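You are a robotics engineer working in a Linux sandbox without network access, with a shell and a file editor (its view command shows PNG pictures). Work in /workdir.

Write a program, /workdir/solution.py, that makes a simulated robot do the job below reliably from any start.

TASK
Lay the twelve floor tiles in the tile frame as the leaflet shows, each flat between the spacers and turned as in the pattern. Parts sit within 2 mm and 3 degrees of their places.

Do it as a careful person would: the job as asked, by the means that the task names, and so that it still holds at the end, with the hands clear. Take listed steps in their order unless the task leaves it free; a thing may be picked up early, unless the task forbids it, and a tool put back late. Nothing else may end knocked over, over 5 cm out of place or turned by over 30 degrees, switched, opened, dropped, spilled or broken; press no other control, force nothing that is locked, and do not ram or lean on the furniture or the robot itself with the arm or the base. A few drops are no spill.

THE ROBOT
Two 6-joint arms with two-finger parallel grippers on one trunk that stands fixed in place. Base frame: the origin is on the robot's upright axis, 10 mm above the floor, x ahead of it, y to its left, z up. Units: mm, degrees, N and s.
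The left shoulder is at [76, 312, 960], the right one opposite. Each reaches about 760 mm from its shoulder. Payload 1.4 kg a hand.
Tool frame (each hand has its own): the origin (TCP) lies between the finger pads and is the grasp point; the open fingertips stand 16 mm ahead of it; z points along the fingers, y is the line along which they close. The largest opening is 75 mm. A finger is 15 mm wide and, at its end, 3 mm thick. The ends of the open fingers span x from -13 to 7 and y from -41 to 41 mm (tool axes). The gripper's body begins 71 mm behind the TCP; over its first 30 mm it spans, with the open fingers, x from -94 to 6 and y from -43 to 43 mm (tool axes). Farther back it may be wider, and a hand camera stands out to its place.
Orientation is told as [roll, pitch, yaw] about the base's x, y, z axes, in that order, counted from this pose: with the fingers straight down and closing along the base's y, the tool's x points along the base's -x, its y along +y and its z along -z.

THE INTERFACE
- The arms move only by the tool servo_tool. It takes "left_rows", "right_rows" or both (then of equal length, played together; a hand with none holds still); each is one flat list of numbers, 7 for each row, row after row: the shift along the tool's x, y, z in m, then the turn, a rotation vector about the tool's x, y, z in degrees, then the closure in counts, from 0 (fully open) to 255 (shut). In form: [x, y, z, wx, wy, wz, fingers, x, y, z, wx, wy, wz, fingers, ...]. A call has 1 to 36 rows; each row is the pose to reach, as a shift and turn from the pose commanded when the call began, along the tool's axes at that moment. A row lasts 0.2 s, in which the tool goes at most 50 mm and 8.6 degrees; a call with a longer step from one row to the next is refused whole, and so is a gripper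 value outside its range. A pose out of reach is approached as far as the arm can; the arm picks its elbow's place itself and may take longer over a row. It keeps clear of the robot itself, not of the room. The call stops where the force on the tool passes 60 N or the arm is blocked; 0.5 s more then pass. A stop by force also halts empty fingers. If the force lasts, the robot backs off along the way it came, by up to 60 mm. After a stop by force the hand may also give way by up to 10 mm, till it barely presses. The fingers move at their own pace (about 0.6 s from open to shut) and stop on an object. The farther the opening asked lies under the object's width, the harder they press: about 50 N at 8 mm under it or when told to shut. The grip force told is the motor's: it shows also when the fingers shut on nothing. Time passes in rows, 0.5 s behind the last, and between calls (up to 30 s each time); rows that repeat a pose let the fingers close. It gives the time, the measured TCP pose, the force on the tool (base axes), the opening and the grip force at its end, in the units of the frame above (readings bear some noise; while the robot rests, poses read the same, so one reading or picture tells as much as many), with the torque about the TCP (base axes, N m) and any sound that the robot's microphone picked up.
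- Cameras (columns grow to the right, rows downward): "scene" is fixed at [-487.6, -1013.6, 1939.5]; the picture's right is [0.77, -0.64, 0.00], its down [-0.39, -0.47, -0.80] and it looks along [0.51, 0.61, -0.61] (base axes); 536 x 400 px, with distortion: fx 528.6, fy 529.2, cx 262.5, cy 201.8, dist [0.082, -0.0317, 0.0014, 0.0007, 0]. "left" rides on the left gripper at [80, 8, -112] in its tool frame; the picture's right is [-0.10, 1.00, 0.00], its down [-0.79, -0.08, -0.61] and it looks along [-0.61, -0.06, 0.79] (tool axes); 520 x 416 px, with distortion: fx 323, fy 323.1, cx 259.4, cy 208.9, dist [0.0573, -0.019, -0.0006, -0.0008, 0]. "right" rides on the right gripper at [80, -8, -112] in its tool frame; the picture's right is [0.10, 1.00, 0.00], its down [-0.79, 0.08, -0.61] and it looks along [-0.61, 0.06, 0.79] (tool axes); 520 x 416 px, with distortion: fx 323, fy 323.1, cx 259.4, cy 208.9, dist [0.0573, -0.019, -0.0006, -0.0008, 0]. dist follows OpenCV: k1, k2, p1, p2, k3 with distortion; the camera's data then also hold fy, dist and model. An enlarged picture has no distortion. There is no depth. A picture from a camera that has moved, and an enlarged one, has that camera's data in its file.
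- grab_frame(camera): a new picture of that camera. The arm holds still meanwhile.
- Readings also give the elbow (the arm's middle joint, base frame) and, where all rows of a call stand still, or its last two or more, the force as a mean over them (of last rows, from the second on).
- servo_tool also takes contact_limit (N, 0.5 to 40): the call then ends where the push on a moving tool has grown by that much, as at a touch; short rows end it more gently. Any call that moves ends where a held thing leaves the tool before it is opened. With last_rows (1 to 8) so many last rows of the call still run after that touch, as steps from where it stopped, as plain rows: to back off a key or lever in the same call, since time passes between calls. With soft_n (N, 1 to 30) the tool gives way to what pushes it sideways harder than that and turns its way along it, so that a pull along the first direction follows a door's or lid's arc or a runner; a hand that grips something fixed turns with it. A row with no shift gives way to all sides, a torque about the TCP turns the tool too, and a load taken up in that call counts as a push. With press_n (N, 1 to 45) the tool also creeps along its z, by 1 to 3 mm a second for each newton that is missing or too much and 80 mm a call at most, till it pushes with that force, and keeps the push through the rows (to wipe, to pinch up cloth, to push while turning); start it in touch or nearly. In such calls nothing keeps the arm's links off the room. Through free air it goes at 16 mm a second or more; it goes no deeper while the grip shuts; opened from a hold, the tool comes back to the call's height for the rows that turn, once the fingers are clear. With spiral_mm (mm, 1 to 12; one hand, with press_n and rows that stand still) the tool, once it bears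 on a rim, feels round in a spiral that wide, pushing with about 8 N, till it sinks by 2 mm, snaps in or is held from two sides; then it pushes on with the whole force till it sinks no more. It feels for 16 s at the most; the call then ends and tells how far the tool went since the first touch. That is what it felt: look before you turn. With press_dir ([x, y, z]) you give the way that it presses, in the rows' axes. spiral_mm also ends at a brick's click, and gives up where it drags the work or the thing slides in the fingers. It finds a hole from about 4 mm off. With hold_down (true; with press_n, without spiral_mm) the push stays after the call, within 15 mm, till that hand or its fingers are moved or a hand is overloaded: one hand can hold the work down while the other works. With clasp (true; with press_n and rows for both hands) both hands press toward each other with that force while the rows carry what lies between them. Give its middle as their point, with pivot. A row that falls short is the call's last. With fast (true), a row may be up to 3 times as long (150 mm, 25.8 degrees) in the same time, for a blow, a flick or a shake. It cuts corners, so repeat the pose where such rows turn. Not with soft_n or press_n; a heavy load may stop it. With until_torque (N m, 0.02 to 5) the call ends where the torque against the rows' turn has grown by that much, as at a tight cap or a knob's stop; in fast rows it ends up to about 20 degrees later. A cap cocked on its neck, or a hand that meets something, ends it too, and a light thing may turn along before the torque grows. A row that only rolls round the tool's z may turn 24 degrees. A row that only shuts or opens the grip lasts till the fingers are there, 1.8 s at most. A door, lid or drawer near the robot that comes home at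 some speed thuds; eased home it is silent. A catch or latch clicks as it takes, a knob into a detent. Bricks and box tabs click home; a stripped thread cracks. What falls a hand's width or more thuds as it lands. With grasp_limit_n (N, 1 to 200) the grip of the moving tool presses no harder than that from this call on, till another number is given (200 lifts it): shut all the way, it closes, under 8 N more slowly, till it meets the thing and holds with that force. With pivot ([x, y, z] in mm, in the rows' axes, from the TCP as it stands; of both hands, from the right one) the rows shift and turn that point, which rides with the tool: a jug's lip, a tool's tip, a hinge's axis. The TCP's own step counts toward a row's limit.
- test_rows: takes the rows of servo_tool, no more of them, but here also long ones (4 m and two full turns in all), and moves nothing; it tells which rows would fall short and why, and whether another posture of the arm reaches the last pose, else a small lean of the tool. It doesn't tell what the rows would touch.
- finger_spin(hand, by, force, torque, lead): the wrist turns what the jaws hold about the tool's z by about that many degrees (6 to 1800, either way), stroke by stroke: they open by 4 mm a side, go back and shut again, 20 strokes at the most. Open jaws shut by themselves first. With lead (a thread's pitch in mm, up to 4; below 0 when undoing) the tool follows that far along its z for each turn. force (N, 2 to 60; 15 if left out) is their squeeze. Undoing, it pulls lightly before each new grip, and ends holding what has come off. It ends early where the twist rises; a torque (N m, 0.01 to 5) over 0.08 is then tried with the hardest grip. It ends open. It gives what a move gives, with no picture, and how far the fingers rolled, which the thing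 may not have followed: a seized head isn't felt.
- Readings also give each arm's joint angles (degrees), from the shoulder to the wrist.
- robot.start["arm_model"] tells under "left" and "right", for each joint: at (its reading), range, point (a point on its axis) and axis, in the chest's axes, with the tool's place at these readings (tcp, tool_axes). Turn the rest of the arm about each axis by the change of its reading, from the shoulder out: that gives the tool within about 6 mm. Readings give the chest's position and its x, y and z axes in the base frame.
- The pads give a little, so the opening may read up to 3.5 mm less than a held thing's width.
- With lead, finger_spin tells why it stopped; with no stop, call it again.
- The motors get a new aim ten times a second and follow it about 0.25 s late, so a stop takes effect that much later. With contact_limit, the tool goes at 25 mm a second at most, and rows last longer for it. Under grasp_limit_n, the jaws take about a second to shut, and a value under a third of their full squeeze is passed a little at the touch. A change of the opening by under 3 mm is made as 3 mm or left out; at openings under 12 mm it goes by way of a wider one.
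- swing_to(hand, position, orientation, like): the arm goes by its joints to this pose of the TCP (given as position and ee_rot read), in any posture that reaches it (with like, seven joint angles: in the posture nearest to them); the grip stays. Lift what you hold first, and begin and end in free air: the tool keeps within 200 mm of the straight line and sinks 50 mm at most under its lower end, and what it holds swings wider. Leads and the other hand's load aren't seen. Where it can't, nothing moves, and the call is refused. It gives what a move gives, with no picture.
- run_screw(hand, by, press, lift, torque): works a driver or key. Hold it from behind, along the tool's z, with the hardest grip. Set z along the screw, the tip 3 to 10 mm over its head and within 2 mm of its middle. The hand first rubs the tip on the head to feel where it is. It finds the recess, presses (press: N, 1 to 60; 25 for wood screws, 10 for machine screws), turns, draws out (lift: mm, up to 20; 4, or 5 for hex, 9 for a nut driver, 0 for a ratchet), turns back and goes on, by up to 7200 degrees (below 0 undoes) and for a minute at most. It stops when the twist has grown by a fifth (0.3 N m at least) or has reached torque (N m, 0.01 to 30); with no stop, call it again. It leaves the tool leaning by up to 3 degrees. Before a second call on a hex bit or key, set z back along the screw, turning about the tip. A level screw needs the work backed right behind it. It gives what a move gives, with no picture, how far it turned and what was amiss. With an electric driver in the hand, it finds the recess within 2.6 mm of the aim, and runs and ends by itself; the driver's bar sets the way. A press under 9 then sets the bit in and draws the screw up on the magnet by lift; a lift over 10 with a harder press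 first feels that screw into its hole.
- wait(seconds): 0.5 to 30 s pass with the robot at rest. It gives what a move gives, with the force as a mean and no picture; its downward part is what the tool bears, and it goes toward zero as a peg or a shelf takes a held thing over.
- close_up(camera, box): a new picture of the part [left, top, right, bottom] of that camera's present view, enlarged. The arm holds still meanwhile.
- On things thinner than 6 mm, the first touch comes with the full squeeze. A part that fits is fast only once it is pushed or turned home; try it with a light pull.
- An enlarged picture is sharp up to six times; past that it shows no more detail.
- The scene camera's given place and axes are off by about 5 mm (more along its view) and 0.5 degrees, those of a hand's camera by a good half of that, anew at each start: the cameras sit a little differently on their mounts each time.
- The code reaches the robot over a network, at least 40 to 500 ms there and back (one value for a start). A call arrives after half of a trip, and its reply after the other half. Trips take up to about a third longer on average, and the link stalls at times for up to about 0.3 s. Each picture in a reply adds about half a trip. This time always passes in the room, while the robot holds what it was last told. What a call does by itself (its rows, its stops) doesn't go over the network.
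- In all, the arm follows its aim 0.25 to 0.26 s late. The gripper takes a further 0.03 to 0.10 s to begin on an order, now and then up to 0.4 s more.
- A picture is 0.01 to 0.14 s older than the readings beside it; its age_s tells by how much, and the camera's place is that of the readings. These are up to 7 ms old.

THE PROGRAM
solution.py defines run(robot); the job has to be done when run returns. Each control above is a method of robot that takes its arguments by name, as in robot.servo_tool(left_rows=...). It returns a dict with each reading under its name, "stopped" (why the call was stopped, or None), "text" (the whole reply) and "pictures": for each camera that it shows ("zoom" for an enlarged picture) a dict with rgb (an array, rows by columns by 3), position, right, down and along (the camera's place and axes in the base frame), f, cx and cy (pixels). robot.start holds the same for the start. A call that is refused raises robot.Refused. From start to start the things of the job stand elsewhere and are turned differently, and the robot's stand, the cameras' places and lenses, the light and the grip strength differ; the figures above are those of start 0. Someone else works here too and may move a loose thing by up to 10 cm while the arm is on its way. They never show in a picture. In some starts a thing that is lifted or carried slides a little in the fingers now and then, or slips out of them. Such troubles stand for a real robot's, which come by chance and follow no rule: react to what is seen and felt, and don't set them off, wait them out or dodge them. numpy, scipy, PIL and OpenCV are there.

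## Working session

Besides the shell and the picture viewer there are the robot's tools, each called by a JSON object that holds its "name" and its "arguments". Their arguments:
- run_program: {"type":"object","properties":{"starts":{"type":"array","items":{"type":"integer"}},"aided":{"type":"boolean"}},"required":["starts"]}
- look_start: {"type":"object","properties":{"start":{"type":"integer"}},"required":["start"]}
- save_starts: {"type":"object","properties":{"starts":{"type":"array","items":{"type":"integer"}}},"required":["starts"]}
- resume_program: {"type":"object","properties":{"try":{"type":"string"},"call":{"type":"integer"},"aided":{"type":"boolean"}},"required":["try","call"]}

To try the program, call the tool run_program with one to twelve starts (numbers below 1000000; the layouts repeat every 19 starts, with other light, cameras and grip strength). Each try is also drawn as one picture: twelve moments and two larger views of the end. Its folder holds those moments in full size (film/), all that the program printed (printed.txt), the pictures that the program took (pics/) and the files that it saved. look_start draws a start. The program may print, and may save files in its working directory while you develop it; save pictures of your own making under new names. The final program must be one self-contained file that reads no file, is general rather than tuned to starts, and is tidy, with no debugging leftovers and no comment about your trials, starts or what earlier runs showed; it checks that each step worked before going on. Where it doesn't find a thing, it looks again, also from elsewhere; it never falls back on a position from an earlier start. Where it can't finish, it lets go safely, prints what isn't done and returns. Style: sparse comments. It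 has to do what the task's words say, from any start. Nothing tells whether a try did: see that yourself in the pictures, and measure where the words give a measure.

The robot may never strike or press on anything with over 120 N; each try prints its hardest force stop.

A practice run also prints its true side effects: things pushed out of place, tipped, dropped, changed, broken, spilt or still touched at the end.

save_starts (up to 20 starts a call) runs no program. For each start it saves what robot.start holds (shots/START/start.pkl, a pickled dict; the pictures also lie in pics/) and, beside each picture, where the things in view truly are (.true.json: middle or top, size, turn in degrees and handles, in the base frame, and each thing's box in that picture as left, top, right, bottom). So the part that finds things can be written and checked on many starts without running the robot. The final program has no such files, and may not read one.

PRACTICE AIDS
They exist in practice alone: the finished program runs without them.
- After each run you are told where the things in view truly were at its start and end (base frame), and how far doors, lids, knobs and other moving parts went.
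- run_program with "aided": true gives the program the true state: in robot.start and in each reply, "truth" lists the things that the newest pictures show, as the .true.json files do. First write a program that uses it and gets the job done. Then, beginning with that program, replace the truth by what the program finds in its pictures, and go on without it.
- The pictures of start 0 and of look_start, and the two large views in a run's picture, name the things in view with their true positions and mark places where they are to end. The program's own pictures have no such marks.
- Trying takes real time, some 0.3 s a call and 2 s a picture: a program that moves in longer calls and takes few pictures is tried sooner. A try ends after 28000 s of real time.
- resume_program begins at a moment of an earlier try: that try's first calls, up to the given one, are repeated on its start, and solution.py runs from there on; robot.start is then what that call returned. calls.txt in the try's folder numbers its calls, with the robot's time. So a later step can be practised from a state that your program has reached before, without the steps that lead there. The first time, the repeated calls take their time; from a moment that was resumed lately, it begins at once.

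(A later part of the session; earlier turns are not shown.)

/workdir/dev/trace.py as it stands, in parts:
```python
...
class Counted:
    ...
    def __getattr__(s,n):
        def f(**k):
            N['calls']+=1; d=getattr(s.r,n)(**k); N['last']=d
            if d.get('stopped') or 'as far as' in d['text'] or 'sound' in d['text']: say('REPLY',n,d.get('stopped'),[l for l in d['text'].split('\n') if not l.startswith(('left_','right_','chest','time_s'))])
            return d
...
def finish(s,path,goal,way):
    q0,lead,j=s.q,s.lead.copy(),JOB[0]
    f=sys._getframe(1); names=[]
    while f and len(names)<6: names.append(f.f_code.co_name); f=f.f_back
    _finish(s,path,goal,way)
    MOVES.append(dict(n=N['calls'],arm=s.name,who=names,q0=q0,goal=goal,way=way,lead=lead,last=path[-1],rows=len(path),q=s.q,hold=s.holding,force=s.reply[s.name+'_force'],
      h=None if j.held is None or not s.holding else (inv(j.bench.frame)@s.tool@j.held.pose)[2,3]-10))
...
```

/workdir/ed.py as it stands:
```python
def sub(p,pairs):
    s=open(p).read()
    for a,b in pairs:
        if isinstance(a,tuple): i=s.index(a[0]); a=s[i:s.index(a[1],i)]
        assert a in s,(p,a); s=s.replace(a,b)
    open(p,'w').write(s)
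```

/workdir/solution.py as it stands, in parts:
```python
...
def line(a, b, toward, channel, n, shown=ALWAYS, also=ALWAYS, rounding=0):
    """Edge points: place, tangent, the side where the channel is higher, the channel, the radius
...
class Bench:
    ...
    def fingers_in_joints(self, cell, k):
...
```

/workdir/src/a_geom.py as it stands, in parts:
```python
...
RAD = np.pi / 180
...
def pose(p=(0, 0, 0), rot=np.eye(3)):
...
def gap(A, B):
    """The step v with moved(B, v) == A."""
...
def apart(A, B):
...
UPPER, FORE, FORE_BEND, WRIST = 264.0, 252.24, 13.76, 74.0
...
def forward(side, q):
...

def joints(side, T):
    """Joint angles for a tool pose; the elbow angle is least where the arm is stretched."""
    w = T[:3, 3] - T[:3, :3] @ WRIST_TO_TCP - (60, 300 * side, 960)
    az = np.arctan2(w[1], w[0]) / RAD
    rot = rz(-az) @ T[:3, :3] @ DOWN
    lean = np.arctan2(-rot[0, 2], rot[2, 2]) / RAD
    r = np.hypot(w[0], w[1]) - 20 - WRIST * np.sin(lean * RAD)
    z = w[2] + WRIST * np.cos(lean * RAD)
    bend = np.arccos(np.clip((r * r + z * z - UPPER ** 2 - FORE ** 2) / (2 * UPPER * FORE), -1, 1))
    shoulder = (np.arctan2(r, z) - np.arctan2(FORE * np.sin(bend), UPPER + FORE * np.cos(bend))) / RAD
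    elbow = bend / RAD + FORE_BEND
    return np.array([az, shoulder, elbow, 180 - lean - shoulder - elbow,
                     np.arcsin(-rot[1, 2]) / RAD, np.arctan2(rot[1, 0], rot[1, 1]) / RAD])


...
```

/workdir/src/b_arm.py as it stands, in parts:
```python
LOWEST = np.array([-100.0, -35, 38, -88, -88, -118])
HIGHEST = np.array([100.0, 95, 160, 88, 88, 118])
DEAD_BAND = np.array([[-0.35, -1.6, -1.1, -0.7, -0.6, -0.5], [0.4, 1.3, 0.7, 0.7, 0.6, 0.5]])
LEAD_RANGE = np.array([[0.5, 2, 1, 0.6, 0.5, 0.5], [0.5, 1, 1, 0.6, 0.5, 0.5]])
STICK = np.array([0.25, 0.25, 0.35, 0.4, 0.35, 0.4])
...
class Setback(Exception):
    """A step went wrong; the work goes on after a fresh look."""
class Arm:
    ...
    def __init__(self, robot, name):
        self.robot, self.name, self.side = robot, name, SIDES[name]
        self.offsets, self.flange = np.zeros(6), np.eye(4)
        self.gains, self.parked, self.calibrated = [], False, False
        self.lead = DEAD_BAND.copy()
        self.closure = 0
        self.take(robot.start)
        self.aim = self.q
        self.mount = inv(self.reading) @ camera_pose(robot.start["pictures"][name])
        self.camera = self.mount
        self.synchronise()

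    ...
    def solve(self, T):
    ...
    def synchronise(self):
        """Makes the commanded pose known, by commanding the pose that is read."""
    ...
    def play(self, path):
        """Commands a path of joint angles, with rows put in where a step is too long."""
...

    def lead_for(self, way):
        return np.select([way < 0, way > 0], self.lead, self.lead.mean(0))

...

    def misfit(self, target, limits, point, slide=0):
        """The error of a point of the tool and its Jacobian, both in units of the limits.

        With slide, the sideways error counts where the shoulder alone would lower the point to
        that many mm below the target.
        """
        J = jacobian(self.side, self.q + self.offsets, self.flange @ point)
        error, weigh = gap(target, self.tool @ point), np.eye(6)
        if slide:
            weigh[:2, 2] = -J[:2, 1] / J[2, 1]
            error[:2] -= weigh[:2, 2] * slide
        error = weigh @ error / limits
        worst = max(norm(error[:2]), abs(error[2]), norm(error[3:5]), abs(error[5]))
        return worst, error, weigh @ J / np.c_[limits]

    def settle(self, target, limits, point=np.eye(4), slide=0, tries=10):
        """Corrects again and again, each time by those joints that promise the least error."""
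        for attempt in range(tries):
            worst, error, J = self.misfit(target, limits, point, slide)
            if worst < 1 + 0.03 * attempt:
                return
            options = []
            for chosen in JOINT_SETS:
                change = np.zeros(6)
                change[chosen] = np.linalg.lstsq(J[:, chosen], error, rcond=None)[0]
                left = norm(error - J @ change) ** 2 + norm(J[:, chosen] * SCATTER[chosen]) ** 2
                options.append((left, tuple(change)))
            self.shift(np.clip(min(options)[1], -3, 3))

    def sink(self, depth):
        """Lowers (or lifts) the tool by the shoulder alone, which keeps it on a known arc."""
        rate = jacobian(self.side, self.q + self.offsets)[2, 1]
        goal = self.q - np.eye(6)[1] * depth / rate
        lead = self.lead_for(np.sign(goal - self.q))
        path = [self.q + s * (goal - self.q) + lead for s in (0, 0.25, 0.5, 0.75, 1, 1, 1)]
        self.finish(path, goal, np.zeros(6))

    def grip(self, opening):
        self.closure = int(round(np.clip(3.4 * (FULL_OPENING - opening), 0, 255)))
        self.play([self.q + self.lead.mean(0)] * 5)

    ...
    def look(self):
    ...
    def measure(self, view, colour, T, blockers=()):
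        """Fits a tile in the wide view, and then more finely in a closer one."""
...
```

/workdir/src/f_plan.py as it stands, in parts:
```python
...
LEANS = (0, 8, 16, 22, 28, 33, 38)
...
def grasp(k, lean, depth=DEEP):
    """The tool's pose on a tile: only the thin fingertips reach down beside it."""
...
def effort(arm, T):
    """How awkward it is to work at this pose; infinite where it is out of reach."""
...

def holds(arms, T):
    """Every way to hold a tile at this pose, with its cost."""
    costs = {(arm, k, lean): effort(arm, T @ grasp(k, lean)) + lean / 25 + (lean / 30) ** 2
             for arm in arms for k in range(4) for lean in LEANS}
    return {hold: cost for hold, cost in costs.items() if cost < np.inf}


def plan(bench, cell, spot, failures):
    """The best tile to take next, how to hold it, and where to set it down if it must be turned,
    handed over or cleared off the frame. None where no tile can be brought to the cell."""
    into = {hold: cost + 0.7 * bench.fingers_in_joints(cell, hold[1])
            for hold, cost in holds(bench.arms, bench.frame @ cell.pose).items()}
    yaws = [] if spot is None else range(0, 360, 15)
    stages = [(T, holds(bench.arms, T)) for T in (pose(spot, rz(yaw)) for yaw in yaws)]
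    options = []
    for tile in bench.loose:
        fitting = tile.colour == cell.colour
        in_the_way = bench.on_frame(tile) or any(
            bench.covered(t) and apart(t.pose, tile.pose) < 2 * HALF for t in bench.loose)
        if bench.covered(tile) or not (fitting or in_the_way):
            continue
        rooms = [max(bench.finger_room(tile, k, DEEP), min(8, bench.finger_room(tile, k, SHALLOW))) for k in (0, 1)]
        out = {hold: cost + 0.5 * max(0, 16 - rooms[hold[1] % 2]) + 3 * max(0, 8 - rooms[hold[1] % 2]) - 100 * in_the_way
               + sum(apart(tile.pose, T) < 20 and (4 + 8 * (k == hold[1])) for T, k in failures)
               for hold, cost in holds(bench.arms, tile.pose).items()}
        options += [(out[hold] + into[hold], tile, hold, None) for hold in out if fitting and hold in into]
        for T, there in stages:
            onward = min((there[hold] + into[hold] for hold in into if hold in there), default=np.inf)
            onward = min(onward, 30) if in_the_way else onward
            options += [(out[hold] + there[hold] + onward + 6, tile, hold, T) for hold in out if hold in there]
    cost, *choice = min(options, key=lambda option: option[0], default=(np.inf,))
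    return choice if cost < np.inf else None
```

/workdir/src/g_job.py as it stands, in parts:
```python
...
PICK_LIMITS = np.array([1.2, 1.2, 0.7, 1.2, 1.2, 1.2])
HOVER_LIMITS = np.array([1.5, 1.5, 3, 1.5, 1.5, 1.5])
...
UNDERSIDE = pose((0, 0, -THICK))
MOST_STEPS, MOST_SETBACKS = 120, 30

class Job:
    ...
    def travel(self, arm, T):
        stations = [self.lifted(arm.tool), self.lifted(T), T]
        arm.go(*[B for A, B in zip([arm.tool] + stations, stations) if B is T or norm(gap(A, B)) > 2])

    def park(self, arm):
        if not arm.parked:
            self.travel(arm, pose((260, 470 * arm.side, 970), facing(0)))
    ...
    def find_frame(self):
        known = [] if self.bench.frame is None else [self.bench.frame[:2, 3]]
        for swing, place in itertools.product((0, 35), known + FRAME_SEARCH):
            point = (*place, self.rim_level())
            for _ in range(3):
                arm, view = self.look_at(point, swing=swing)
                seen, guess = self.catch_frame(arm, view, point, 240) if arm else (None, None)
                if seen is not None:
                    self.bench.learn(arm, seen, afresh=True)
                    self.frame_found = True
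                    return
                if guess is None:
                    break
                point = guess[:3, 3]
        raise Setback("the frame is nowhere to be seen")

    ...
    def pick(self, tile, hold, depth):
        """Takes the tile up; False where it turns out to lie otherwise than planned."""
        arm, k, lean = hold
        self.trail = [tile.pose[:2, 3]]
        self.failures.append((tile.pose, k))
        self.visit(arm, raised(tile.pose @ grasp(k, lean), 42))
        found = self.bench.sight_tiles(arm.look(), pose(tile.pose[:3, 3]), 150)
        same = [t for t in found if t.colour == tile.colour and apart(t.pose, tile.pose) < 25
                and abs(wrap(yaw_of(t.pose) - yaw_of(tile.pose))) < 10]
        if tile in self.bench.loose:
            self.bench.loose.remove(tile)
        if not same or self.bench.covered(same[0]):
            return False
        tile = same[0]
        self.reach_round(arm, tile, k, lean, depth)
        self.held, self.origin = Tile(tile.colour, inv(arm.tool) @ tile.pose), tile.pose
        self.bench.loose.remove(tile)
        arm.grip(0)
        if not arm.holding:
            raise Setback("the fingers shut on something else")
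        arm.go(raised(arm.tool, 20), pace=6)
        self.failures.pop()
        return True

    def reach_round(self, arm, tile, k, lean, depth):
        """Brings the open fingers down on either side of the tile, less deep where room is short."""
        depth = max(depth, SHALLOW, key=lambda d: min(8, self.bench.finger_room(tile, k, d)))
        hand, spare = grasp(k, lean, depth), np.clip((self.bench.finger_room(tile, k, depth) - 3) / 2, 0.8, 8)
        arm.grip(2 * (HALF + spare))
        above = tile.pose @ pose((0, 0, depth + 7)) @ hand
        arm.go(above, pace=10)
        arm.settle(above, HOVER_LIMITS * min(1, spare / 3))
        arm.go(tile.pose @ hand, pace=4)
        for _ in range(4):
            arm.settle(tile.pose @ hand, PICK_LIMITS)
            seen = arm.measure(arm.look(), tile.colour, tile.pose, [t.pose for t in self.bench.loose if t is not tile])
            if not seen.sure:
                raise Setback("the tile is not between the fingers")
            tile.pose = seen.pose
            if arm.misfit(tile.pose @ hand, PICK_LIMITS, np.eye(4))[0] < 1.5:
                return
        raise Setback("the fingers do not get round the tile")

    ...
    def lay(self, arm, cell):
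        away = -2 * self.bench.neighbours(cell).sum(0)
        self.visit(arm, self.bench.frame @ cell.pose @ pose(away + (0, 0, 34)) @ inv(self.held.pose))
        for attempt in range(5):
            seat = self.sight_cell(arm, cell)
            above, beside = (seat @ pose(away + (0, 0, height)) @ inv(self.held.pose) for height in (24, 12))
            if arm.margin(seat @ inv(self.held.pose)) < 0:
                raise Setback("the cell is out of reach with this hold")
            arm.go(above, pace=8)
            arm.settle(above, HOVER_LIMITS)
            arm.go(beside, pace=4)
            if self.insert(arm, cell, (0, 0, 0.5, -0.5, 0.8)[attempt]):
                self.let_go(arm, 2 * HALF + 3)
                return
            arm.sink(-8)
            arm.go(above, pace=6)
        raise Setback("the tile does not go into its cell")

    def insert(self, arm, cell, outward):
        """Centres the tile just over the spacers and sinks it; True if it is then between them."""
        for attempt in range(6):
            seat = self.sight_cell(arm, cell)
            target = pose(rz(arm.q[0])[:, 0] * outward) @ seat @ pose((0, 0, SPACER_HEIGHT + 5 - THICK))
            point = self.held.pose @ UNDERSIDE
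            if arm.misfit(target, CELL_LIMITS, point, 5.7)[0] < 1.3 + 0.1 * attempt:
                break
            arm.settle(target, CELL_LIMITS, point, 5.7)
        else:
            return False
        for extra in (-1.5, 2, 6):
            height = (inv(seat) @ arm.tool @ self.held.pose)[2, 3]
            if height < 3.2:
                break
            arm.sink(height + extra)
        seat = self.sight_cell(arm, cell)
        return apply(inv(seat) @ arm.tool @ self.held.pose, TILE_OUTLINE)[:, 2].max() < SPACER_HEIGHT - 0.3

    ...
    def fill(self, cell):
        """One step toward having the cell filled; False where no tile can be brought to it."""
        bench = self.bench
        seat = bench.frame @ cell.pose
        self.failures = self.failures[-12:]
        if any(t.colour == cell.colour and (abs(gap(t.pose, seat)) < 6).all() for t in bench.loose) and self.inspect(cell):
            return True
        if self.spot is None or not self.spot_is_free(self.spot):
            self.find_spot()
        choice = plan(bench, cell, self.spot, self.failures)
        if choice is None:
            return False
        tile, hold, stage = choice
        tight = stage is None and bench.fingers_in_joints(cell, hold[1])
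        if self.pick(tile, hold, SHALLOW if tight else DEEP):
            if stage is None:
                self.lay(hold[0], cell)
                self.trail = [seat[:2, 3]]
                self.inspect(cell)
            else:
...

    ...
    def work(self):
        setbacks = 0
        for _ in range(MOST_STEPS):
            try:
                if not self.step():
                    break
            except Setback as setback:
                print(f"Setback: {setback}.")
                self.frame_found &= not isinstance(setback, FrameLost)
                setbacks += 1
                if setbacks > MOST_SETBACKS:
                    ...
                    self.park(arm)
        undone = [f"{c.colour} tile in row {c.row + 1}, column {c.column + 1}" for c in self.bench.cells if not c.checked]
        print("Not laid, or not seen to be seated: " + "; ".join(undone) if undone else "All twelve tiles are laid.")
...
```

View /workdir/v/lost.png

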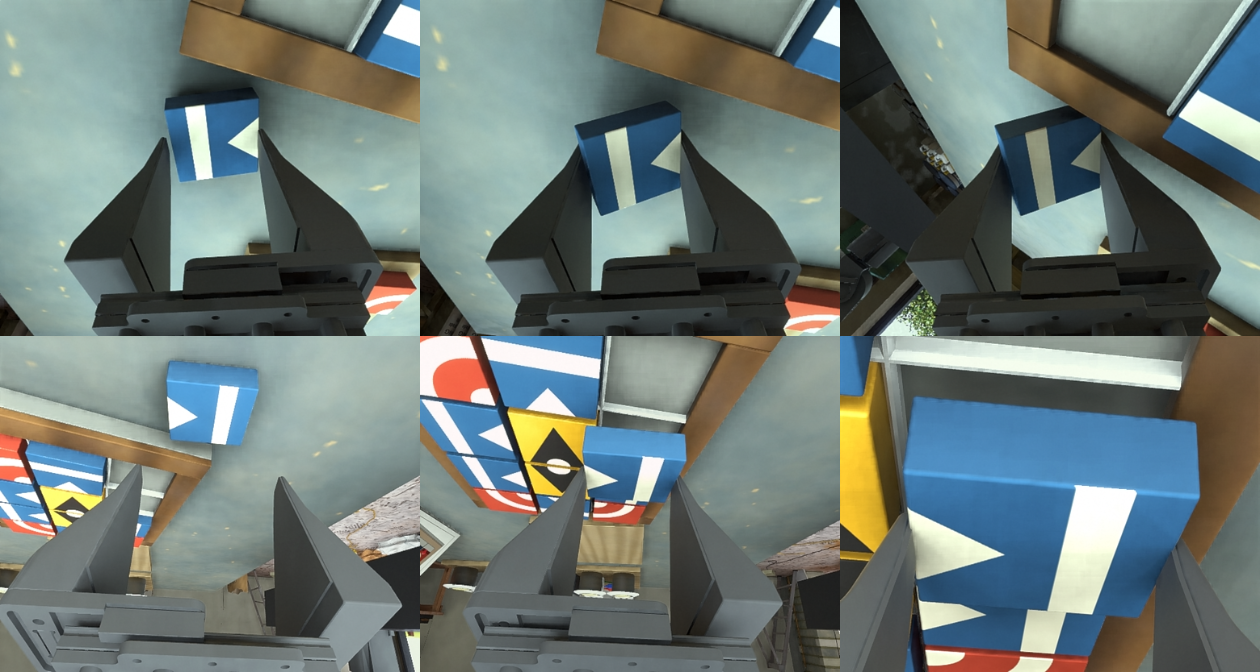

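```bash
cd /workdir && rm -rf runs/022_start11/pics/{[1-9][0-9][0-9][0-9],1[0-9][0-9][0-9][0-9]}_* runs/022_start6/pics && python3 - <<'E'
from ed import sub
sub('src/a_geom.py',[('''def joints(side, T):
    """Joint angles for a tool pose; the elbow angle is least where the arm is stretched."""''','''def joints(side, T, reach=UPPER + FORE):
    """Joint angles for a tool pose; a wrist beyond reach is drawn in at its own height."""'''),
("    bend = np.arccos","    r = min(r, np.sqrt(max(reach ** 2 - z * z, 0)))\n    bend = np.arccos")])
sub('src/b_arm.py',[(("DEAD_BAND = ","STICK = "),"""REACH = 504.0
DEAD_BAND = np.array([[-0.5, -1.1, -1.2, -0.5, -0.75, -0.6], [0.45, 0.85, 0.55, 0.7, 0.7, 0.65]])
BAND_UNDER_LOAD = np.array([[0, -1.2, 0, -1.4, 0.7, 0], [0, 0.5, 0, -0.3, 0.5, 0]])
"""),
("self.lead = DEAD_BAND.copy()","self.trim = np.zeros((2, 6))"),
(("    def lead_for(","    def misfit("),'''    def lead(self, q, way=np.zeros(6)):
        """How far the command must lie beyond q for each joint to turn that way, or to rest."""
        load = np.sin(RAD * np.array([0, q[1], 0, 180 - q[1:4].sum(), q[4], 0]))
        band = DEAD_BAND + BAND_UNDER_LOAD * load + self.trim
        return np.select([way < 0, way > 0], band, band.mean(0))

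    def finish(self, path, goal, way):
        """Plays the path, lets the joints rest in mid band, and learns from those that were led."""
        self.play(path + [goal + self.lead(goal)])
        for j in np.flatnonzero(way):
            self.trim[int(way[j] > 0), j] += 0.4 * np.clip(goal[j] - self.q[j], -0.5, 0.5)
        self.trim = np.clip(self.trim, -1.2, 1.2)

    def go(self, *stations, pace=25):
        """Straight runs of the TCP through the stations; the wrist turns by way of its joints."""
        line, self.parked = [self.q], False
        for T in stations:
            here, goal = line[-1], self.solve(T)
            A, B = forward(self.side, here), forward(self.side, goal)
            step = gap(B, A)
            n = int(max(norm(step[:3]) / pace, norm(step[3:]) / 5, norm((goal - here)[[0, 5]], 1) / 5)) + 2
            for s in np.arange(1, n + 1) / n:
                s -= 0.08 * np.sin(2 * np.pi * s)
                between = pose(A[:3, 3] + s * step[:3], forward(self.side, here + s * (goal - here))[:3, :3])
                line.append(np.clip(joints(self.side, between, REACH), LOWEST, HIGHEST))
        steps = np.diff(line, axis=0)
        way, path = np.zeros(6), []
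        for q, step in zip(line[1:], steps):
            way = np.where(abs(step) > 0.02, np.sign(step), way)
            if not path:
                path.append(self.q + 0.8 * self.lead(q, way) + 0.2 * self.lead(q))
            path.append(q + self.lead(q, way))
        self.finish(path + path[-1:] * 3, line[-1], way * (steps[-4:].sum(0) * way > 0.5))

    def shift(self, change):
        """Turns the joints by small angles; a step too small to break free takes a run-up."""
        way, goal = np.sign(change), self.q + change
        back = -way * (abs(change) < STICK)
        start = self.q + back * STICK
        path = [start + self.lead(goal, back)] * 2 if back.any() else []
        path += [start + s * (goal - start) + self.lead(goal, way) for s in (0, 0.5, 1, 1, 1, 1)]
        self.finish(path, goal, way)

'''),
("""            if worst < 1 + 0.03 * attempt:
                return
""","""            if worst < 1 + 0.03 * attempt:
                return True
"""),
("""-3, 3))
""","""-3, 3))
        return self.misfit(target, limits, point, slide)[0] < 2.5
"""),
("lead = self.lead_for(np.sign(goal - self.q))","lead = self.lead(goal, np.sign(goal - self.q))"),
("[self.q + self.lead.mean(0)] * 5","[self.q + self.lead(self.q)] * 5"),
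])
sub('src/f_plan.py',[("""    into = {hold: cost + 0.7 * bench.fingers_in_joints(cell, hold[1])
            for hold, cost in holds(bench.arms, bench.frame @ cell.pose).items()}""",
"""    into = {hold: cost + 0.7 * bench.fingers_in_joints(cell, hold[1])
            for hold, cost in holds(bench.arms, bench.frame @ cell.pose, failures).items()}"""),
("""               + sum(apart(tile.pose, T) < 20 and (4 + 8 * (k == hold[1])) for T, k in failures)
               for hold, cost in holds(bench.arms, tile.pose).items()}""","""               for hold, cost in holds(bench.arms, tile.pose, failures).items()}"""),
(("def holds(","    return {hold"),'''def holds(arms, T, failures=()):
    """Every way to hold a tile at this pose, with its cost; what has failed there costs more."""
    failed = [hold for place, hold in failures if apart(place, T) < 20]
    costs = {(arm, k, lean): effort(arm, T @ grasp(k, lean)) + lean / 25 + (lean / 30) ** 2
             + sum(3 + 3 * (hold[0] is arm) + 6 * (hold[1] == k) for hold in failed)
             for arm in arms for k in range(4) for lean in LEANS}
''')])
sub('src/g_job.py',[("MOST_STEPS, MOST_SETBACKS = 120, 30","MOST_STEPS, MOST_SECONDS = 120, 6000"),
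("""norm(gap(A, B)) > 2])
""","""norm(gap(A, B)) > 2])
        arm.synchronise()
        arm.trim *= 0.7
"""),
("self.failures.append((tile.pose, k))","self.failures.append((tile.pose, hold))"),
(("        arm.settle(above, HOVER_LIMITS * min","        raise Setback(\"the fingers do not get round"),"""        if not arm.settle(above, HOVER_LIMITS * min(1, spare / 3)):
            raise Setback("the fingers do not get over the tile")
        arm.go(tile.pose @ hand, pace=4)
        first = tile.pose
        for _ in range(3):
            if not arm.settle(tile.pose @ hand, PICK_LIMITS):
                break
            seen = arm.measure(arm.look(), tile.colour, tile.pose, [t.pose for t in self.bench.loose if t is not tile])
            if not seen.sure or abs(gap(seen.pose, first)).max() > 9:
                raise Setback("the tile is not between the fingers")
            tile.pose = seen.pose
            if arm.misfit(tile.pose @ hand, PICK_LIMITS, np.eye(4))[0] < 1.5:
                return
"""),
(("        for attempt in range(5):","            seat = self.sight_cell"),"        for outward in (0, 0, 0.5, -0.5):\n"),
("(0, 0, 0.5, -0.5, 0.8)[attempt]","outward"),
("        for attempt in range(6):","        for attempt in range(5):"),
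("""                self.lay(hold[0], cell)
""","""                self.failures.append((seat, hold))
                self.lay(hold[0], cell)
                self.failures.pop()
"""),
(("        setbacks = 0\n","        for _ in range(3):\n            with"),"""        for _ in range(MOST_STEPS):
            try:
                if max(arm.reply["time_s"] for arm in self.arms) > MOST_SECONDS or not self.step():
                    break
            except Setback as setback:
                print(f"Setback: {setback}.")
                self.frame_found &= not isinstance(setback, FrameLost)
"""),
("for c in self.bench.cells if not c.checked]","for c in self.bench.cells if c.laid is None]"),
])
sub('dev/trace.py',[("s.lead.copy()","np.array([s.lead(goal,np.full(6,w)) for w in (-1,1)])"),("            N['calls']+=1; d=","            N['calls']+=1; assert N['calls']<1800; d=")])
E
python3 build.py abcdefg dev/trace.py && python3 -c "import solution"; grep -n "lead_for\|lead\.mean" solution.py
```

```text
['src/a_geom.py', 'src/b_arm.py', 'src/c_shapes.py', 'src/d_vision.py', 'src/e_bench.py', 'src/f_plan.py', 'src/g_job.py', 'dev/trace.py'] 1392 lines
```

{"name": "run_program", "arguments": {"starts": [6,25,19,31,23,22,30,32,36,35]}}

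```text
start 6: the program ran to its end; ended at 1914 s after 914 calls; force stops 0; side effects: none; picture: runs/023_start6/film.png
truly, at the start (base frame, mm): tile frame middle [559.0, 44.0, 751.0], turned 91.0 degrees; red corner tile middle [579.0, -300.0, 760.0], turned 156.0 degrees; blue border tile middle [534.0, 342.0, 760.0], turned 161.0 degrees; blue border tile middle [545.0, -378.0, 760.0], turned 167.0 degrees; red corner tile middle [521.0, 425.0, 760.0], turned 25.0 degrees; blue border tile middle [511.0, 243.0, 760.0], turned -94.0 degrees; yellow centre tile middle [523.0, -457.0, 760.0], turned -17.0 degrees; yellow centre tile middle [600.0, 318.0, 760.0], turned -5.0 degrees; blue border tile middle [488.0, -277.0, 760.0], turned 77.0 degrees; red corner tile middle [444.0, -435.0, 760.0], turned -106.0 degrees; blue border tile middle [607.0, 399.0, 760.0], turned 176.0 degrees; blue border tile middle [466.0, -356.0, 760.0], turned -17.0 degrees; red corner tile middle [593.0, 236.0, 760.0], turned -5.0 degrees; second tile board middle [505.0, -367.0, 746.0], turned -105.0 degrees; first tile board middle [559.0, 321.0, 746.0], turned -95.0 degrees
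truly, at the end (base frame, mm): tile frame middle [559.0, 44.0, 751.0], turned 91.0 degrees; red corner tile middle [614.0, -35.0, 763.0], turned -179.0 degrees; blue border tile middle [557.0, 124.0, 763.0], turned 1.0 degrees; blue border tile middle [562.0, -36.0, 763.0], turned -179.0 degrees; red corner tile middle [611.0, 125.0, 763.0], turned -89.0 degrees; blue border tile middle [612.0, 19.0, 763.0], turned -89.0 degrees; yellow centre tile middle [560.0, 17.0, 763.0], turned 91.0 degrees; yellow centre tile middle [559.0, 71.0, 763.0], turned -89.0 degrees; blue border tile middle [612.0, 71.0, 763.0], turned -89.0 degrees; red corner tile middle [507.0, -38.0, 763.0], turned 91.0 degrees; blue border tile middle [505.0, 68.0, 763.0], turned 91.0 degrees; blue border tile middle [506.0, 17.0, 763.0], turned 91.0 degrees; red corner tile middle [504.0, 123.0, 763.0], turned 1.0 degrees; second tile board middle [505.0, -367.0, 746.0], turned -105.0 degrees; first tile board middle [559.0, 321.0, 746.0], turned -95.0 degrees
Setback: left arm: stopped in row 22 (left hand): the held thing left the tool; the commanded pose is now the measured one.
All twelve tiles are laid.

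start 25: the program ran to its end; ended at 1495 s after 843 calls; force stops 0; side effects: none; picture: runs/023_start25/film.png
truly, at the start (base frame, mm): tile frame middle [559.0, 44.0, 751.0], turned 91.0 degrees; red corner tile middle [579.0, -300.0, 760.0], turned 156.0 degrees; blue border tile middle [534.0, 342.0, 760.0], turned 161.0 degrees; blue border tile middle [545.0, -378.0, 760.0], turned 167.0 degrees; red corner tile middle [521.0, 425.0, 760.0], turned 25.0 degrees; blue border tile middle [511.0, 243.0, 760.0], turned -94.0 degrees; yellow centre tile middle [523.0, -457.0, 760.0], turned -17.0 degrees; yellow centre tile middle [600.0, 318.0, 760.0], turned -5.0 degrees; blue border tile middle [488.0, -277.0, 760.0], turned 77.0 degrees; red corner tile middle [444.0, -435.0, 760.0], turned -106.0 degrees; blue border tile middle [607.0, 399.0, 760.0], turned 176.0 degrees; blue border tile middle [466.0, -356.0, 760.0], turned -17.0 degrees; red corner tile middle [593.0, 236.0, 760.0], turned -5.0 degrees; first tile board middle [559.0, 321.0, 746.0], turned -95.0 degrees; second tile board middle [505.0, -367.0, 746.0], turned -105.0 degrees
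truly, at the end (base frame, mm): tile frame middle [560.0, 43.0, 751.0], turned 91.0 degrees; red corner tile middle [615.0, -36.0, 763.0], turned -179.0 degrees; blue border tile middle [557.0, 123.0, 763.0], turned 1.0 degrees; blue border tile middle [562.0, -37.0, 763.0], turned -179.0 degrees; red corner tile middle [612.0, 124.0, 763.0], turned -89.0 degrees; blue border tile middle [613.0, 17.0, 763.0], turned -89.0 degrees; yellow centre tile middle [560.0, 69.0, 763.0], turned -89.0 degrees; blue border tile middle [506.0, 16.0, 763.0], turned 91.0 degrees; red corner tile middle [508.0, -38.0, 763.0], turned 91.0 degrees; blue border tile middle [505.0, 68.0, 763.0], turned 91.0 degrees; red corner tile middle [504.0, 122.0, 763.0], turned 1.0 degrees; second tile board middle [505.0, -367.0, 746.0], turned -105.0 degrees; first tile board middle [559.0, 321.0, 746.0], turned -95.0 degrees
All twelve tiles are laid.

start 19: the program ran to its end; ended at 1851 s after 990 calls; force stops 0; side effects: none; picture: runs/023_start19/film.png
truly, at the start (base frame, mm): tile frame middle [469.0, 175.0, 741.0], turned -96.0 degrees; red corner tile middle [530.0, -110.0, 750.0], turned -1.0 degrees; blue border tile middle [430.0, 487.0, 750.0], turned -89.0 degrees; blue border tile middle [531.0, -191.0, 750.0], turned -177.0 degrees; red corner tile middle [428.0, 569.0, 750.0], turned 0.0 degrees; blue border tile middle [432.0, 405.0, 750.0], turned -88.0 degrees; yellow centre tile middle [532.0, -273.0, 750.0], turned -1.0 degrees; yellow centre tile middle [512.0, 489.0, 750.0], turned 1.0 degrees; blue border tile middle [448.0, -110.0, 750.0], turned 93.0 degrees; red corner tile middle [464.0, -277.0, 750.0], turned 168.0 degrees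; blue border tile middle [510.0, 571.0, 750.0], turned -178.0 degrees; blue border tile middle [449.0, -192.0, 750.0], turned -1.0 degrees; red corner tile middle [514.0, 407.0, 750.0], turned 1.0 degrees; second tile board middle [490.0, -192.0, 736.0], turned -89.0 degrees; first tile board middle [471.0, 488.0, 736.0], turned -89.0 degrees
truly, at the end (base frame, mm): tile frame middle [469.0, 175.0, 741.0], turned -96.0 degrees; red corner tile middle [407.0, 101.0, 753.0], turned 84.0 degrees; blue border tile middle [520.0, 143.0, 753.0], turned -96.0 degrees; blue border tile middle [413.0, 153.0, 753.0], turned 85.0 degrees; red corner tile middle [515.0, 92.0, 753.0], turned 174.0 degrees; blue border tile middle [525.0, 196.0, 753.0], turned -96.0 degrees; yellow centre tile middle [465.0, 149.0, 753.0], turned 85.0 degrees; yellow centre tile middle [472.0, 202.0, 753.0], turned -96.0 degrees; blue border tile middle [462.0, 96.0, 753.0], turned 174.0 degrees; red corner tile middle [423.0, 259.0, 753.0], turned -6.0 degrees; blue border tile middle [476.0, 255.0, 753.0], turned -6.0 degrees; blue border tile middle [418.0, 208.0, 753.0], turned 84.0 degrees; red corner tile middle [530.0, 249.0, 753.0], turned -96.0 degrees; first tile board middle [471.0, 488.0, 736.0], turned -89.0 degrees; second tile board middle [490.0, -192.0, 736.0], turned -89.0 degrees
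All twelve tiles are laid.

start 31: the program ran to its end; ended at 1731 s after 977 calls; force stops 0; side effects: none; picture: runs/023_start31/film.png
truly, at the start (base frame, mm): tile frame middle [521.0, 147.0, 751.0], turned 95.0 degrees; red corner tile middle [477.0, -89.0, 760.0], turned 112.0 degrees; blue border tile middle [432.0, 522.0, 760.0], turned -90.0 degrees; blue border tile middle [483.0, -167.0, 760.0], turned -76.0 degrees; red corner tile middle [432.0, 604.0, 760.0], turned -1.0 degrees; blue border tile middle [433.0, 440.0, 760.0], turned -89.0 degrees; yellow centre tile middle [506.0, -236.0, 760.0], turned 6.0 degrees; yellow centre tile middle [514.0, 522.0, 760.0], turned 0.0 degrees; blue border tile middle [402.0, -84.0, 760.0], turned 100.0 degrees; red corner tile middle [419.0, -263.0, 760.0], turned 8.0 degrees; blue border tile middle [514.0, 604.0, 760.0], turned -179.0 degrees; blue border tile middle [413.0, -165.0, 760.0], turned 6.0 degrees; red corner tile middle [515.0, 440.0, 760.0], turned 0.0 degrees; first tile board middle [473.0, 522.0, 746.0], turned -90.0 degrees; second tile board middle [454.0, -160.0, 746.0], turned -82.0 degrees
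truly, at the end (base frame, mm): tile frame middle [521.0, 147.0, 751.0], turned 95.0 degrees; red corner tile middle [580.0, 72.0, 763.0], turned -175.0 degrees; blue border tile middle [575.0, 126.0, 763.0], turned -85.0 degrees; blue border tile middle [465.0, 170.0, 763.0], turned 95.0 degrees; red corner tile middle [568.0, 230.0, 763.0], turned -85.0 degrees; blue border tile middle [572.0, 178.0, 763.0], turned -85.0 degrees; yellow centre tile middle [519.0, 174.0, 763.0], turned -85.0 degrees; yellow centre tile middle [523.0, 122.0, 763.0], turned 95.0 degrees; blue border tile middle [527.0, 67.0, 763.0], turned -175.0 degrees; red corner tile middle [461.0, 222.0, 763.0], turned 4.0 degrees; blue border tile middle [515.0, 227.0, 763.0], turned 5.0 degrees; blue border tile middle [469.0, 117.0, 763.0], turned 95.0 degrees; red corner tile middle [474.0, 63.0, 763.0], turned 95.0 degrees; first tile board middle [473.0, 522.0, 746.0], turned -90.0 degrees; second tile board middle [454.0, -160.0, 746.0], turned -82.0 degrees
All twelve tiles are laid.

start 23: the program ran to its end; ended at 2139 s after 1048 calls; force stops 0; side effects: none; picture: runs/023_start23/film.png
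truly, at the start (base frame, mm): tile frame middle [463.0, 204.0, 751.0], turned 171.0 degrees; red corner tile middle [501.0, -78.0, 761.0], turned -2.0 degrees; blue border tile middle [379.0, 523.0, 761.0], turned -90.0 degrees; blue border tile middle [490.0, -157.0, 761.0], turned -64.0 degrees; red corner tile middle [379.0, 605.0, 761.0], turned -1.0 degrees; blue border tile middle [374.0, 406.0, 761.0], turned -94.0 degrees; yellow centre tile middle [499.0, -242.0, 761.0], turned -2.0 degrees; blue border tile middle [419.0, -77.0, 761.0], turned 92.0 degrees; red corner tile middle [412.0, -264.0, 761.0], turned 85.0 degrees; blue border tile middle [461.0, 605.0, 761.0], turned -179.0 degrees; blue border tile middle [418.0, -159.0, 761.0], turned -2.0 degrees; red corner tile middle [478.0, 429.0, 761.0], turned 149.0 degrees; second tile board middle [459.0, -159.0, 747.0], turned -90.0 degrees
truly, at the end (base frame, mm): tile frame middle [463.0, 204.0, 751.0], turned 171.0 degrees; red corner tile middle [376.0, 164.0, 764.0], turned 81.0 degrees; blue border tile middle [446.0, 261.0, 764.0], turned -9.0 degrees; blue border tile middle [482.0, 147.0, 764.0], turned 171.0 degrees; red corner tile middle [550.0, 244.0, 764.0], turned -99.0 degrees; blue border tile middle [499.0, 253.0, 764.0], turned -9.0 degrees; yellow centre tile middle [438.0, 207.0, 764.0], turned -9.0 degrees; yellow centre tile middle [490.0, 201.0, 764.0], turned 171.0 degrees; blue border tile middle [429.0, 156.0, 764.0], turned 171.0 degrees; red corner tile middle [534.0, 139.0, 764.0], turned 171.0 degrees; blue border tile middle [542.0, 191.0, 764.0], turned -99.0 degrees; blue border tile middle [384.0, 216.0, 764.0], turned 81.0 degrees; red corner tile middle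 [392.0, 269.0, 764.0], turned -9.0 degrees; first tile board middle [420.0, 523.0, 747.0], turned -90.0 degrees; second tile board middle [459.0, -159.0, 747.0], turned -90.0 degrees
Setback: the fingers do not get round the tile.
All twelve tiles are laid.

start 22: the program ran to its end; ended at 1437 s after 821 calls; force stops 0; side effects: none; picture: runs/023_start22/film.png
truly, at the start (base frame, mm): tile frame middle [530.0, 36.0, 758.0], turned -77.0 degrees; red corner tile middle [534.0, -228.0, 768.0], turned -7.0 degrees; blue border tile middle [464.0, 356.0, 768.0], turned -90.0 degrees; blue border tile middle [527.0, -310.0, 768.0], turned 177.0 degrees; red corner tile middle [464.0, 438.0, 768.0], turned -1.0 degrees; blue border tile middle [465.0, 274.0, 768.0], turned -89.0 degrees; yellow centre tile middle [521.0, -392.0, 768.0], turned -7.0 degrees; yellow centre tile middle [546.0, 357.0, 768.0], turned 0.0 degrees; blue border tile middle [452.0, -222.0, 768.0], turned 87.0 degrees; red corner tile middle [439.0, -385.0, 768.0], turned -96.0 degrees; blue border tile middle [546.0, 439.0, 768.0], turned -179.0 degrees; blue border tile middle [445.0, -304.0, 768.0], turned -7.0 degrees; red corner tile middle [547.0, 275.0, 768.0], turned 0.0 degrees; first tile board middle [505.0, 357.0, 754.0], turned -90.0 degrees; second tile board middle [486.0, -307.0, 754.0], turned -95.0 degrees
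truly, at the end (base frame, mm): tile frame middle [531.0, 35.0, 758.0], turned -77.0 degrees; red corner tile middle [496.0, -55.0, 771.0], turned 103.0 degrees; blue border tile middle [577.0, 73.0, 771.0], turned -77.0 degrees; blue border tile middle [549.0, -43.0, 771.0], turned -167.0 degrees; red corner tile middle [460.0, 101.0, 771.0], turned 13.0 degrees; blue border tile middle [513.0, 113.0, 771.0], turned 13.0 degrees; yellow centre tile middle [536.0, 10.0, 771.0], turned 103.0 degrees; yellow centre tile middle [525.0, 61.0, 771.0], turned -77.0 degrees; blue border tile middle [485.0, -3.0, 771.0], turned 103.0 degrees; red corner tile middle [601.0, -31.0, 771.0], turned -167.0 degrees; blue border tile middle [472.0, 49.0, 771.0], turned 103.0 degrees; blue border tile middle [588.0, 21.0, 771.0], turned -77.0 degrees; red corner tile middle [563.0, 125.0, 771.0], turned -77.0 degrees; second tile board middle [486.0, -307.0, 754.0], turned -94.0 degrees; first tile board middle [505.0, 357.0, 754.0], turned -90.0 degrees
All twelve tiles are laid.

start 30: the program ran to its end; ended at 1327 s after 754 calls; force stops 0; side effects: none; picture: runs/023_start30/film.png
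truly, at the start (base frame, mm): tile frame middle [461.0, 85.0, 748.0], turned -90.0 degrees; red corner tile middle [469.0, -186.0, 758.0], turned -3.0 degrees; blue border tile middle [449.0, 396.0, 758.0], turned -98.0 degrees; blue border tile middle [468.0, -268.0, 758.0], turned -179.0 degrees; red corner tile middle [460.0, 478.0, 758.0], turned -9.0 degrees; blue border tile middle [438.0, 315.0, 758.0], turned -97.0 degrees; yellow centre tile middle [470.0, -368.0, 758.0], turned 159.0 degrees; yellow centre tile middle [530.0, 385.0, 758.0], turned -8.0 degrees; blue border tile middle [393.0, -168.0, 758.0], turned 43.0 degrees; red corner tile middle [385.0, -349.0, 758.0], turned -92.0 degrees; blue border tile middle [541.0, 467.0, 758.0], turned 173.0 degrees; blue border tile middle [386.0, -267.0, 758.0], turned -3.0 degrees; red corner tile middle [519.0, 304.0, 758.0], turned -8.0 degrees; second tile board middle [427.0, -268.0, 744.0], turned -91.0 degrees; first tile board middle [489.0, 391.0, 744.0], turned -98.0 degrees
truly, at the end (base frame, mm): tile frame middle [461.0, 86.0, 748.0], turned -90.0 degrees; red corner tile middle [408.0, 165.0, 761.0], turned 0.0 degrees; blue border tile middle [515.0, 58.0, 761.0], turned -90.0 degrees; blue border tile middle [461.0, 5.0, 761.0], turned 180.0 degrees; red corner tile middle [516.0, 165.0, 761.0], turned -90.0 degrees; blue border tile middle [515.0, 112.0, 761.0], turned -90.0 degrees; yellow centre tile middle [462.0, 112.0, 761.0], turned -90.0 degrees; yellow centre tile middle [461.0, 60.0, 761.0], turned 90.0 degrees; blue border tile middle [408.0, 60.0, 761.0], turned 90.0 degrees; red corner tile middle [513.0, 5.0, 761.0], turned 180.0 degrees; blue border tile middle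 [463.0, 166.0, 761.0], turned 0.0 degrees; blue border tile middle [408.0, 113.0, 761.0], turned 90.0 degrees; red corner tile middle [407.0, 6.0, 761.0], turned 90.0 degrees; first tile board middle [489.0, 391.0, 744.0], turned -98.0 degrees; second tile board middle [427.0, -268.0, 744.0], turned -91.0 degrees
All twelve tiles are laid.

start 32: the program ran to its end; ended at 1402 s after 753 calls; force stops 0; side effects: none; picture: runs/023_start32/film.png
truly, at the start (base frame, mm): tile frame middle [463.0, 155.0, 749.0], turned 91.0 degrees; red corner tile middle [574.0, -38.0, 759.0], turned -63.0 degrees; blue border tile middle [387.0, 496.0, 759.0], turned -87.0 degrees; blue border tile middle [575.0, -118.0, 759.0], turned -170.0 degrees; red corner tile middle [383.0, 578.0, 759.0], turned 2.0 degrees; blue border tile middle [391.0, 414.0, 759.0], turned -86.0 degrees; yellow centre tile middle [586.0, -199.0, 759.0], turned 6.0 degrees; yellow centre tile middle [458.0, 507.0, 759.0], turned 17.0 degrees; blue border tile middle [482.0, -48.0, 759.0], turned 100.0 degrees; red corner tile middle [505.0, -211.0, 759.0], turned -83.0 degrees; blue border tile middle [465.0, 582.0, 759.0], turned -176.0 degrees; blue border tile middle [503.0, -138.0, 759.0], turned -73.0 degrees; red corner tile middle [473.0, 418.0, 759.0], turned 3.0 degrees; first tile board middle [428.0, 498.0, 745.0], turned -87.0 degrees
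truly, at the end (base frame, mm): tile frame middle [463.0, 155.0, 749.0], turned 91.0 degrees; red corner tile middle [409.0, 233.0, 762.0], turned 1.0 degrees; blue border tile middle [517.0, 183.0, 762.0], turned -89.0 degrees; blue border tile middle [410.0, 128.0, 762.0], turned 91.0 degrees; red corner tile middle [515.0, 236.0, 762.0], turned -89.0 degrees; blue border tile middle [518.0, 130.0, 762.0], turned -89.0 degrees; yellow centre tile middle [464.0, 181.0, 762.0], turned -89.0 degrees; yellow centre tile middle [465.0, 129.0, 762.0], turned 91.0 degrees; blue border tile middle [409.0, 181.0, 762.0], turned 91.0 degrees; red corner tile middle [411.0, 74.0, 762.0], turned 91.0 degrees; blue border tile middle [466.0, 75.0, 762.0], turned -179.0 degrees; blue border tile middle [462.0, 235.0, 762.0], turned 1.0 degrees; red corner tile middle [519.0, 76.0, 762.0], turned -179.0 degrees; first tile board middle [428.0, 498.0, 745.0], turned -87.0 degrees
All twelve tiles are laid.

start 36: the program ran to its end; ended at 1505 s after 823 calls; force stops 0; side effects: none; picture: runs/023_start36/film.png
truly, at the start (base frame, mm): tile frame middle [460.0, -7.0, 752.0], turned -92.0 degrees; red corner tile middle [464.0, -252.0, 762.0], turned -9.0 degrees; blue border tile middle [450.0, 333.0, 762.0], turned -96.0 degrees; blue border tile middle [440.0, -319.0, 762.0], turned -96.0 degrees; red corner tile middle [459.0, 415.0, 762.0], turned -7.0 degrees; blue border tile middle [429.0, 260.0, 762.0], turned -5.0 degrees; yellow centre tile middle [445.0, -415.0, 762.0], turned -9.0 degrees; yellow centre tile middle [537.0, 311.0, 762.0], turned -164.0 degrees; blue border tile middle [382.0, -243.0, 762.0], turned 85.0 degrees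; red corner tile middle [364.0, -406.0, 762.0], turned -98.0 degrees; blue border tile middle [540.0, 407.0, 762.0], turned 175.0 degrees; blue border tile middle [373.0, -324.0, 762.0], turned -9.0 degrees; red corner tile middle [523.0, 243.0, 762.0], turned -6.0 degrees; first tile board middle [491.0, 329.0, 748.0], turned -96.0 degrees; second tile board middle [414.0, -329.0, 748.0], turned -97.0 degrees
truly, at the end (base frame, mm): tile frame middle [460.0, -7.0, 752.0], turned -92.0 degrees; red corner tile middle [510.0, -89.0, 765.0], turned 178.0 degrees; blue border tile middle [463.0, 73.0, 765.0], turned -2.0 degrees; blue border tile middle [407.0, 23.0, 765.0], turned 88.0 degrees; red corner tile middle [517.0, 71.0, 765.0], turned -92.0 degrees; blue border tile middle [515.0, 18.0, 765.0], turned -92.0 degrees; yellow centre tile middle [459.0, -33.0, 765.0], turned 87.0 degrees; yellow centre tile middle [462.0, 20.0, 765.0], turned -92.0 degrees; blue border tile middle [513.0, -35.0, 765.0], turned -92.0 degrees; red corner tile middle [410.0, 75.0, 765.0], turned -2.0 degrees; blue border tile middle [407.0, -30.0, 765.0], turned 88.0 degrees; blue border tile middle [456.0, -87.0, 765.0], turned 178.0 degrees; red corner tile middle [404.0, -85.0, 765.0], turned 88.0 degrees; second tile board middle [414.0, -329.0, 748.0], turned -97.0 degrees; first tile board middle [491.0, 329.0, 748.0], turned -96.0 degrees; green plug middle [510.0, 715.0, 760.0], turned -174.0 degrees
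Setback: the fingers do not get round the tile.
All twelve tiles are laid.

start 35: the program ran to its end; ended at 1429 s after 803 calls; force stops 0; side effects: none; picture: runs/023_start35/film.png
truly, at the start (base frame, mm): tile frame middle [472.0, 68.0, 751.0], turned -66.0 degrees; red corner tile middle [463.0, -189.0, 761.0], turned -65.0 degrees; blue border tile middle [425.0, 390.0, 761.0], turned -11.0 degrees; blue border tile middle [443.0, -290.0, 761.0], turned 169.0 degrees; red corner tile middle [444.0, 479.0, 761.0], turned 56.0 degrees; blue border tile middle [427.0, 300.0, 761.0], turned -95.0 degrees; yellow centre tile middle [433.0, -375.0, 761.0], turned -146.0 degrees; yellow centre tile middle [517.0, 373.0, 761.0], turned -6.0 degrees; blue border tile middle [381.0, -192.0, 761.0], turned 79.0 degrees; red corner tile middle [342.0, -375.0, 761.0], turned -164.0 degrees; blue border tile middle [525.0, 455.0, 761.0], turned 175.0 degrees; blue border tile middle [382.0, -262.0, 761.0], turned -114.0 degrees; red corner tile middle [509.0, 292.0, 761.0], turned -6.0 degrees; second tile board middle [403.0, -281.0, 747.0], turned -103.0 degrees; first tile board middle [476.0, 377.0, 747.0], turned -96.0 degrees
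truly, at the end (base frame, mm): tile frame middle [472.0, 68.0, 751.0], turned -66.0 degrees; red corner tile middle [390.0, 119.0, 764.0], turned 24.0 degrees; blue border tile middle [510.0, 113.0, 764.0], turned -66.0 degrees; blue border tile middle [506.0, -5.0, 764.0], turned -156.0 degrees; red corner tile middle [488.0, 163.0, 764.0], turned -66.0 degrees; blue border tile middle [531.0, 65.0, 764.0], turned -66.0 degrees; yellow centre tile middle [462.0, 93.0, 764.0], turned -66.0 degrees; yellow centre tile middle [484.0, 43.0, 764.0], turned 114.0 degrees; blue border tile middle [413.0, 70.0, 764.0], turned 114.0 degrees; red corner tile middle [456.0, -27.0, 764.0], turned 114.0 degrees; blue border tile middle [439.0, 140.0, 764.0], turned 24.0 degrees; blue border tile middle [434.0, 21.0, 764.0], turned 114.0 degrees; red corner tile middle [554.0, 16.0, 764.0], turned -156.0 degrees; first tile board middle [476.0, 377.0, 747.0], turned -96.0 degrees; second tile board middle [403.0, -281.0, 747.0], turned -103.0 degrees
Setback: right arm: stopped in row 22 (right hand): the held thing left the tool; the commanded pose is now the measured one.
All twelve tiles are laid.
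```

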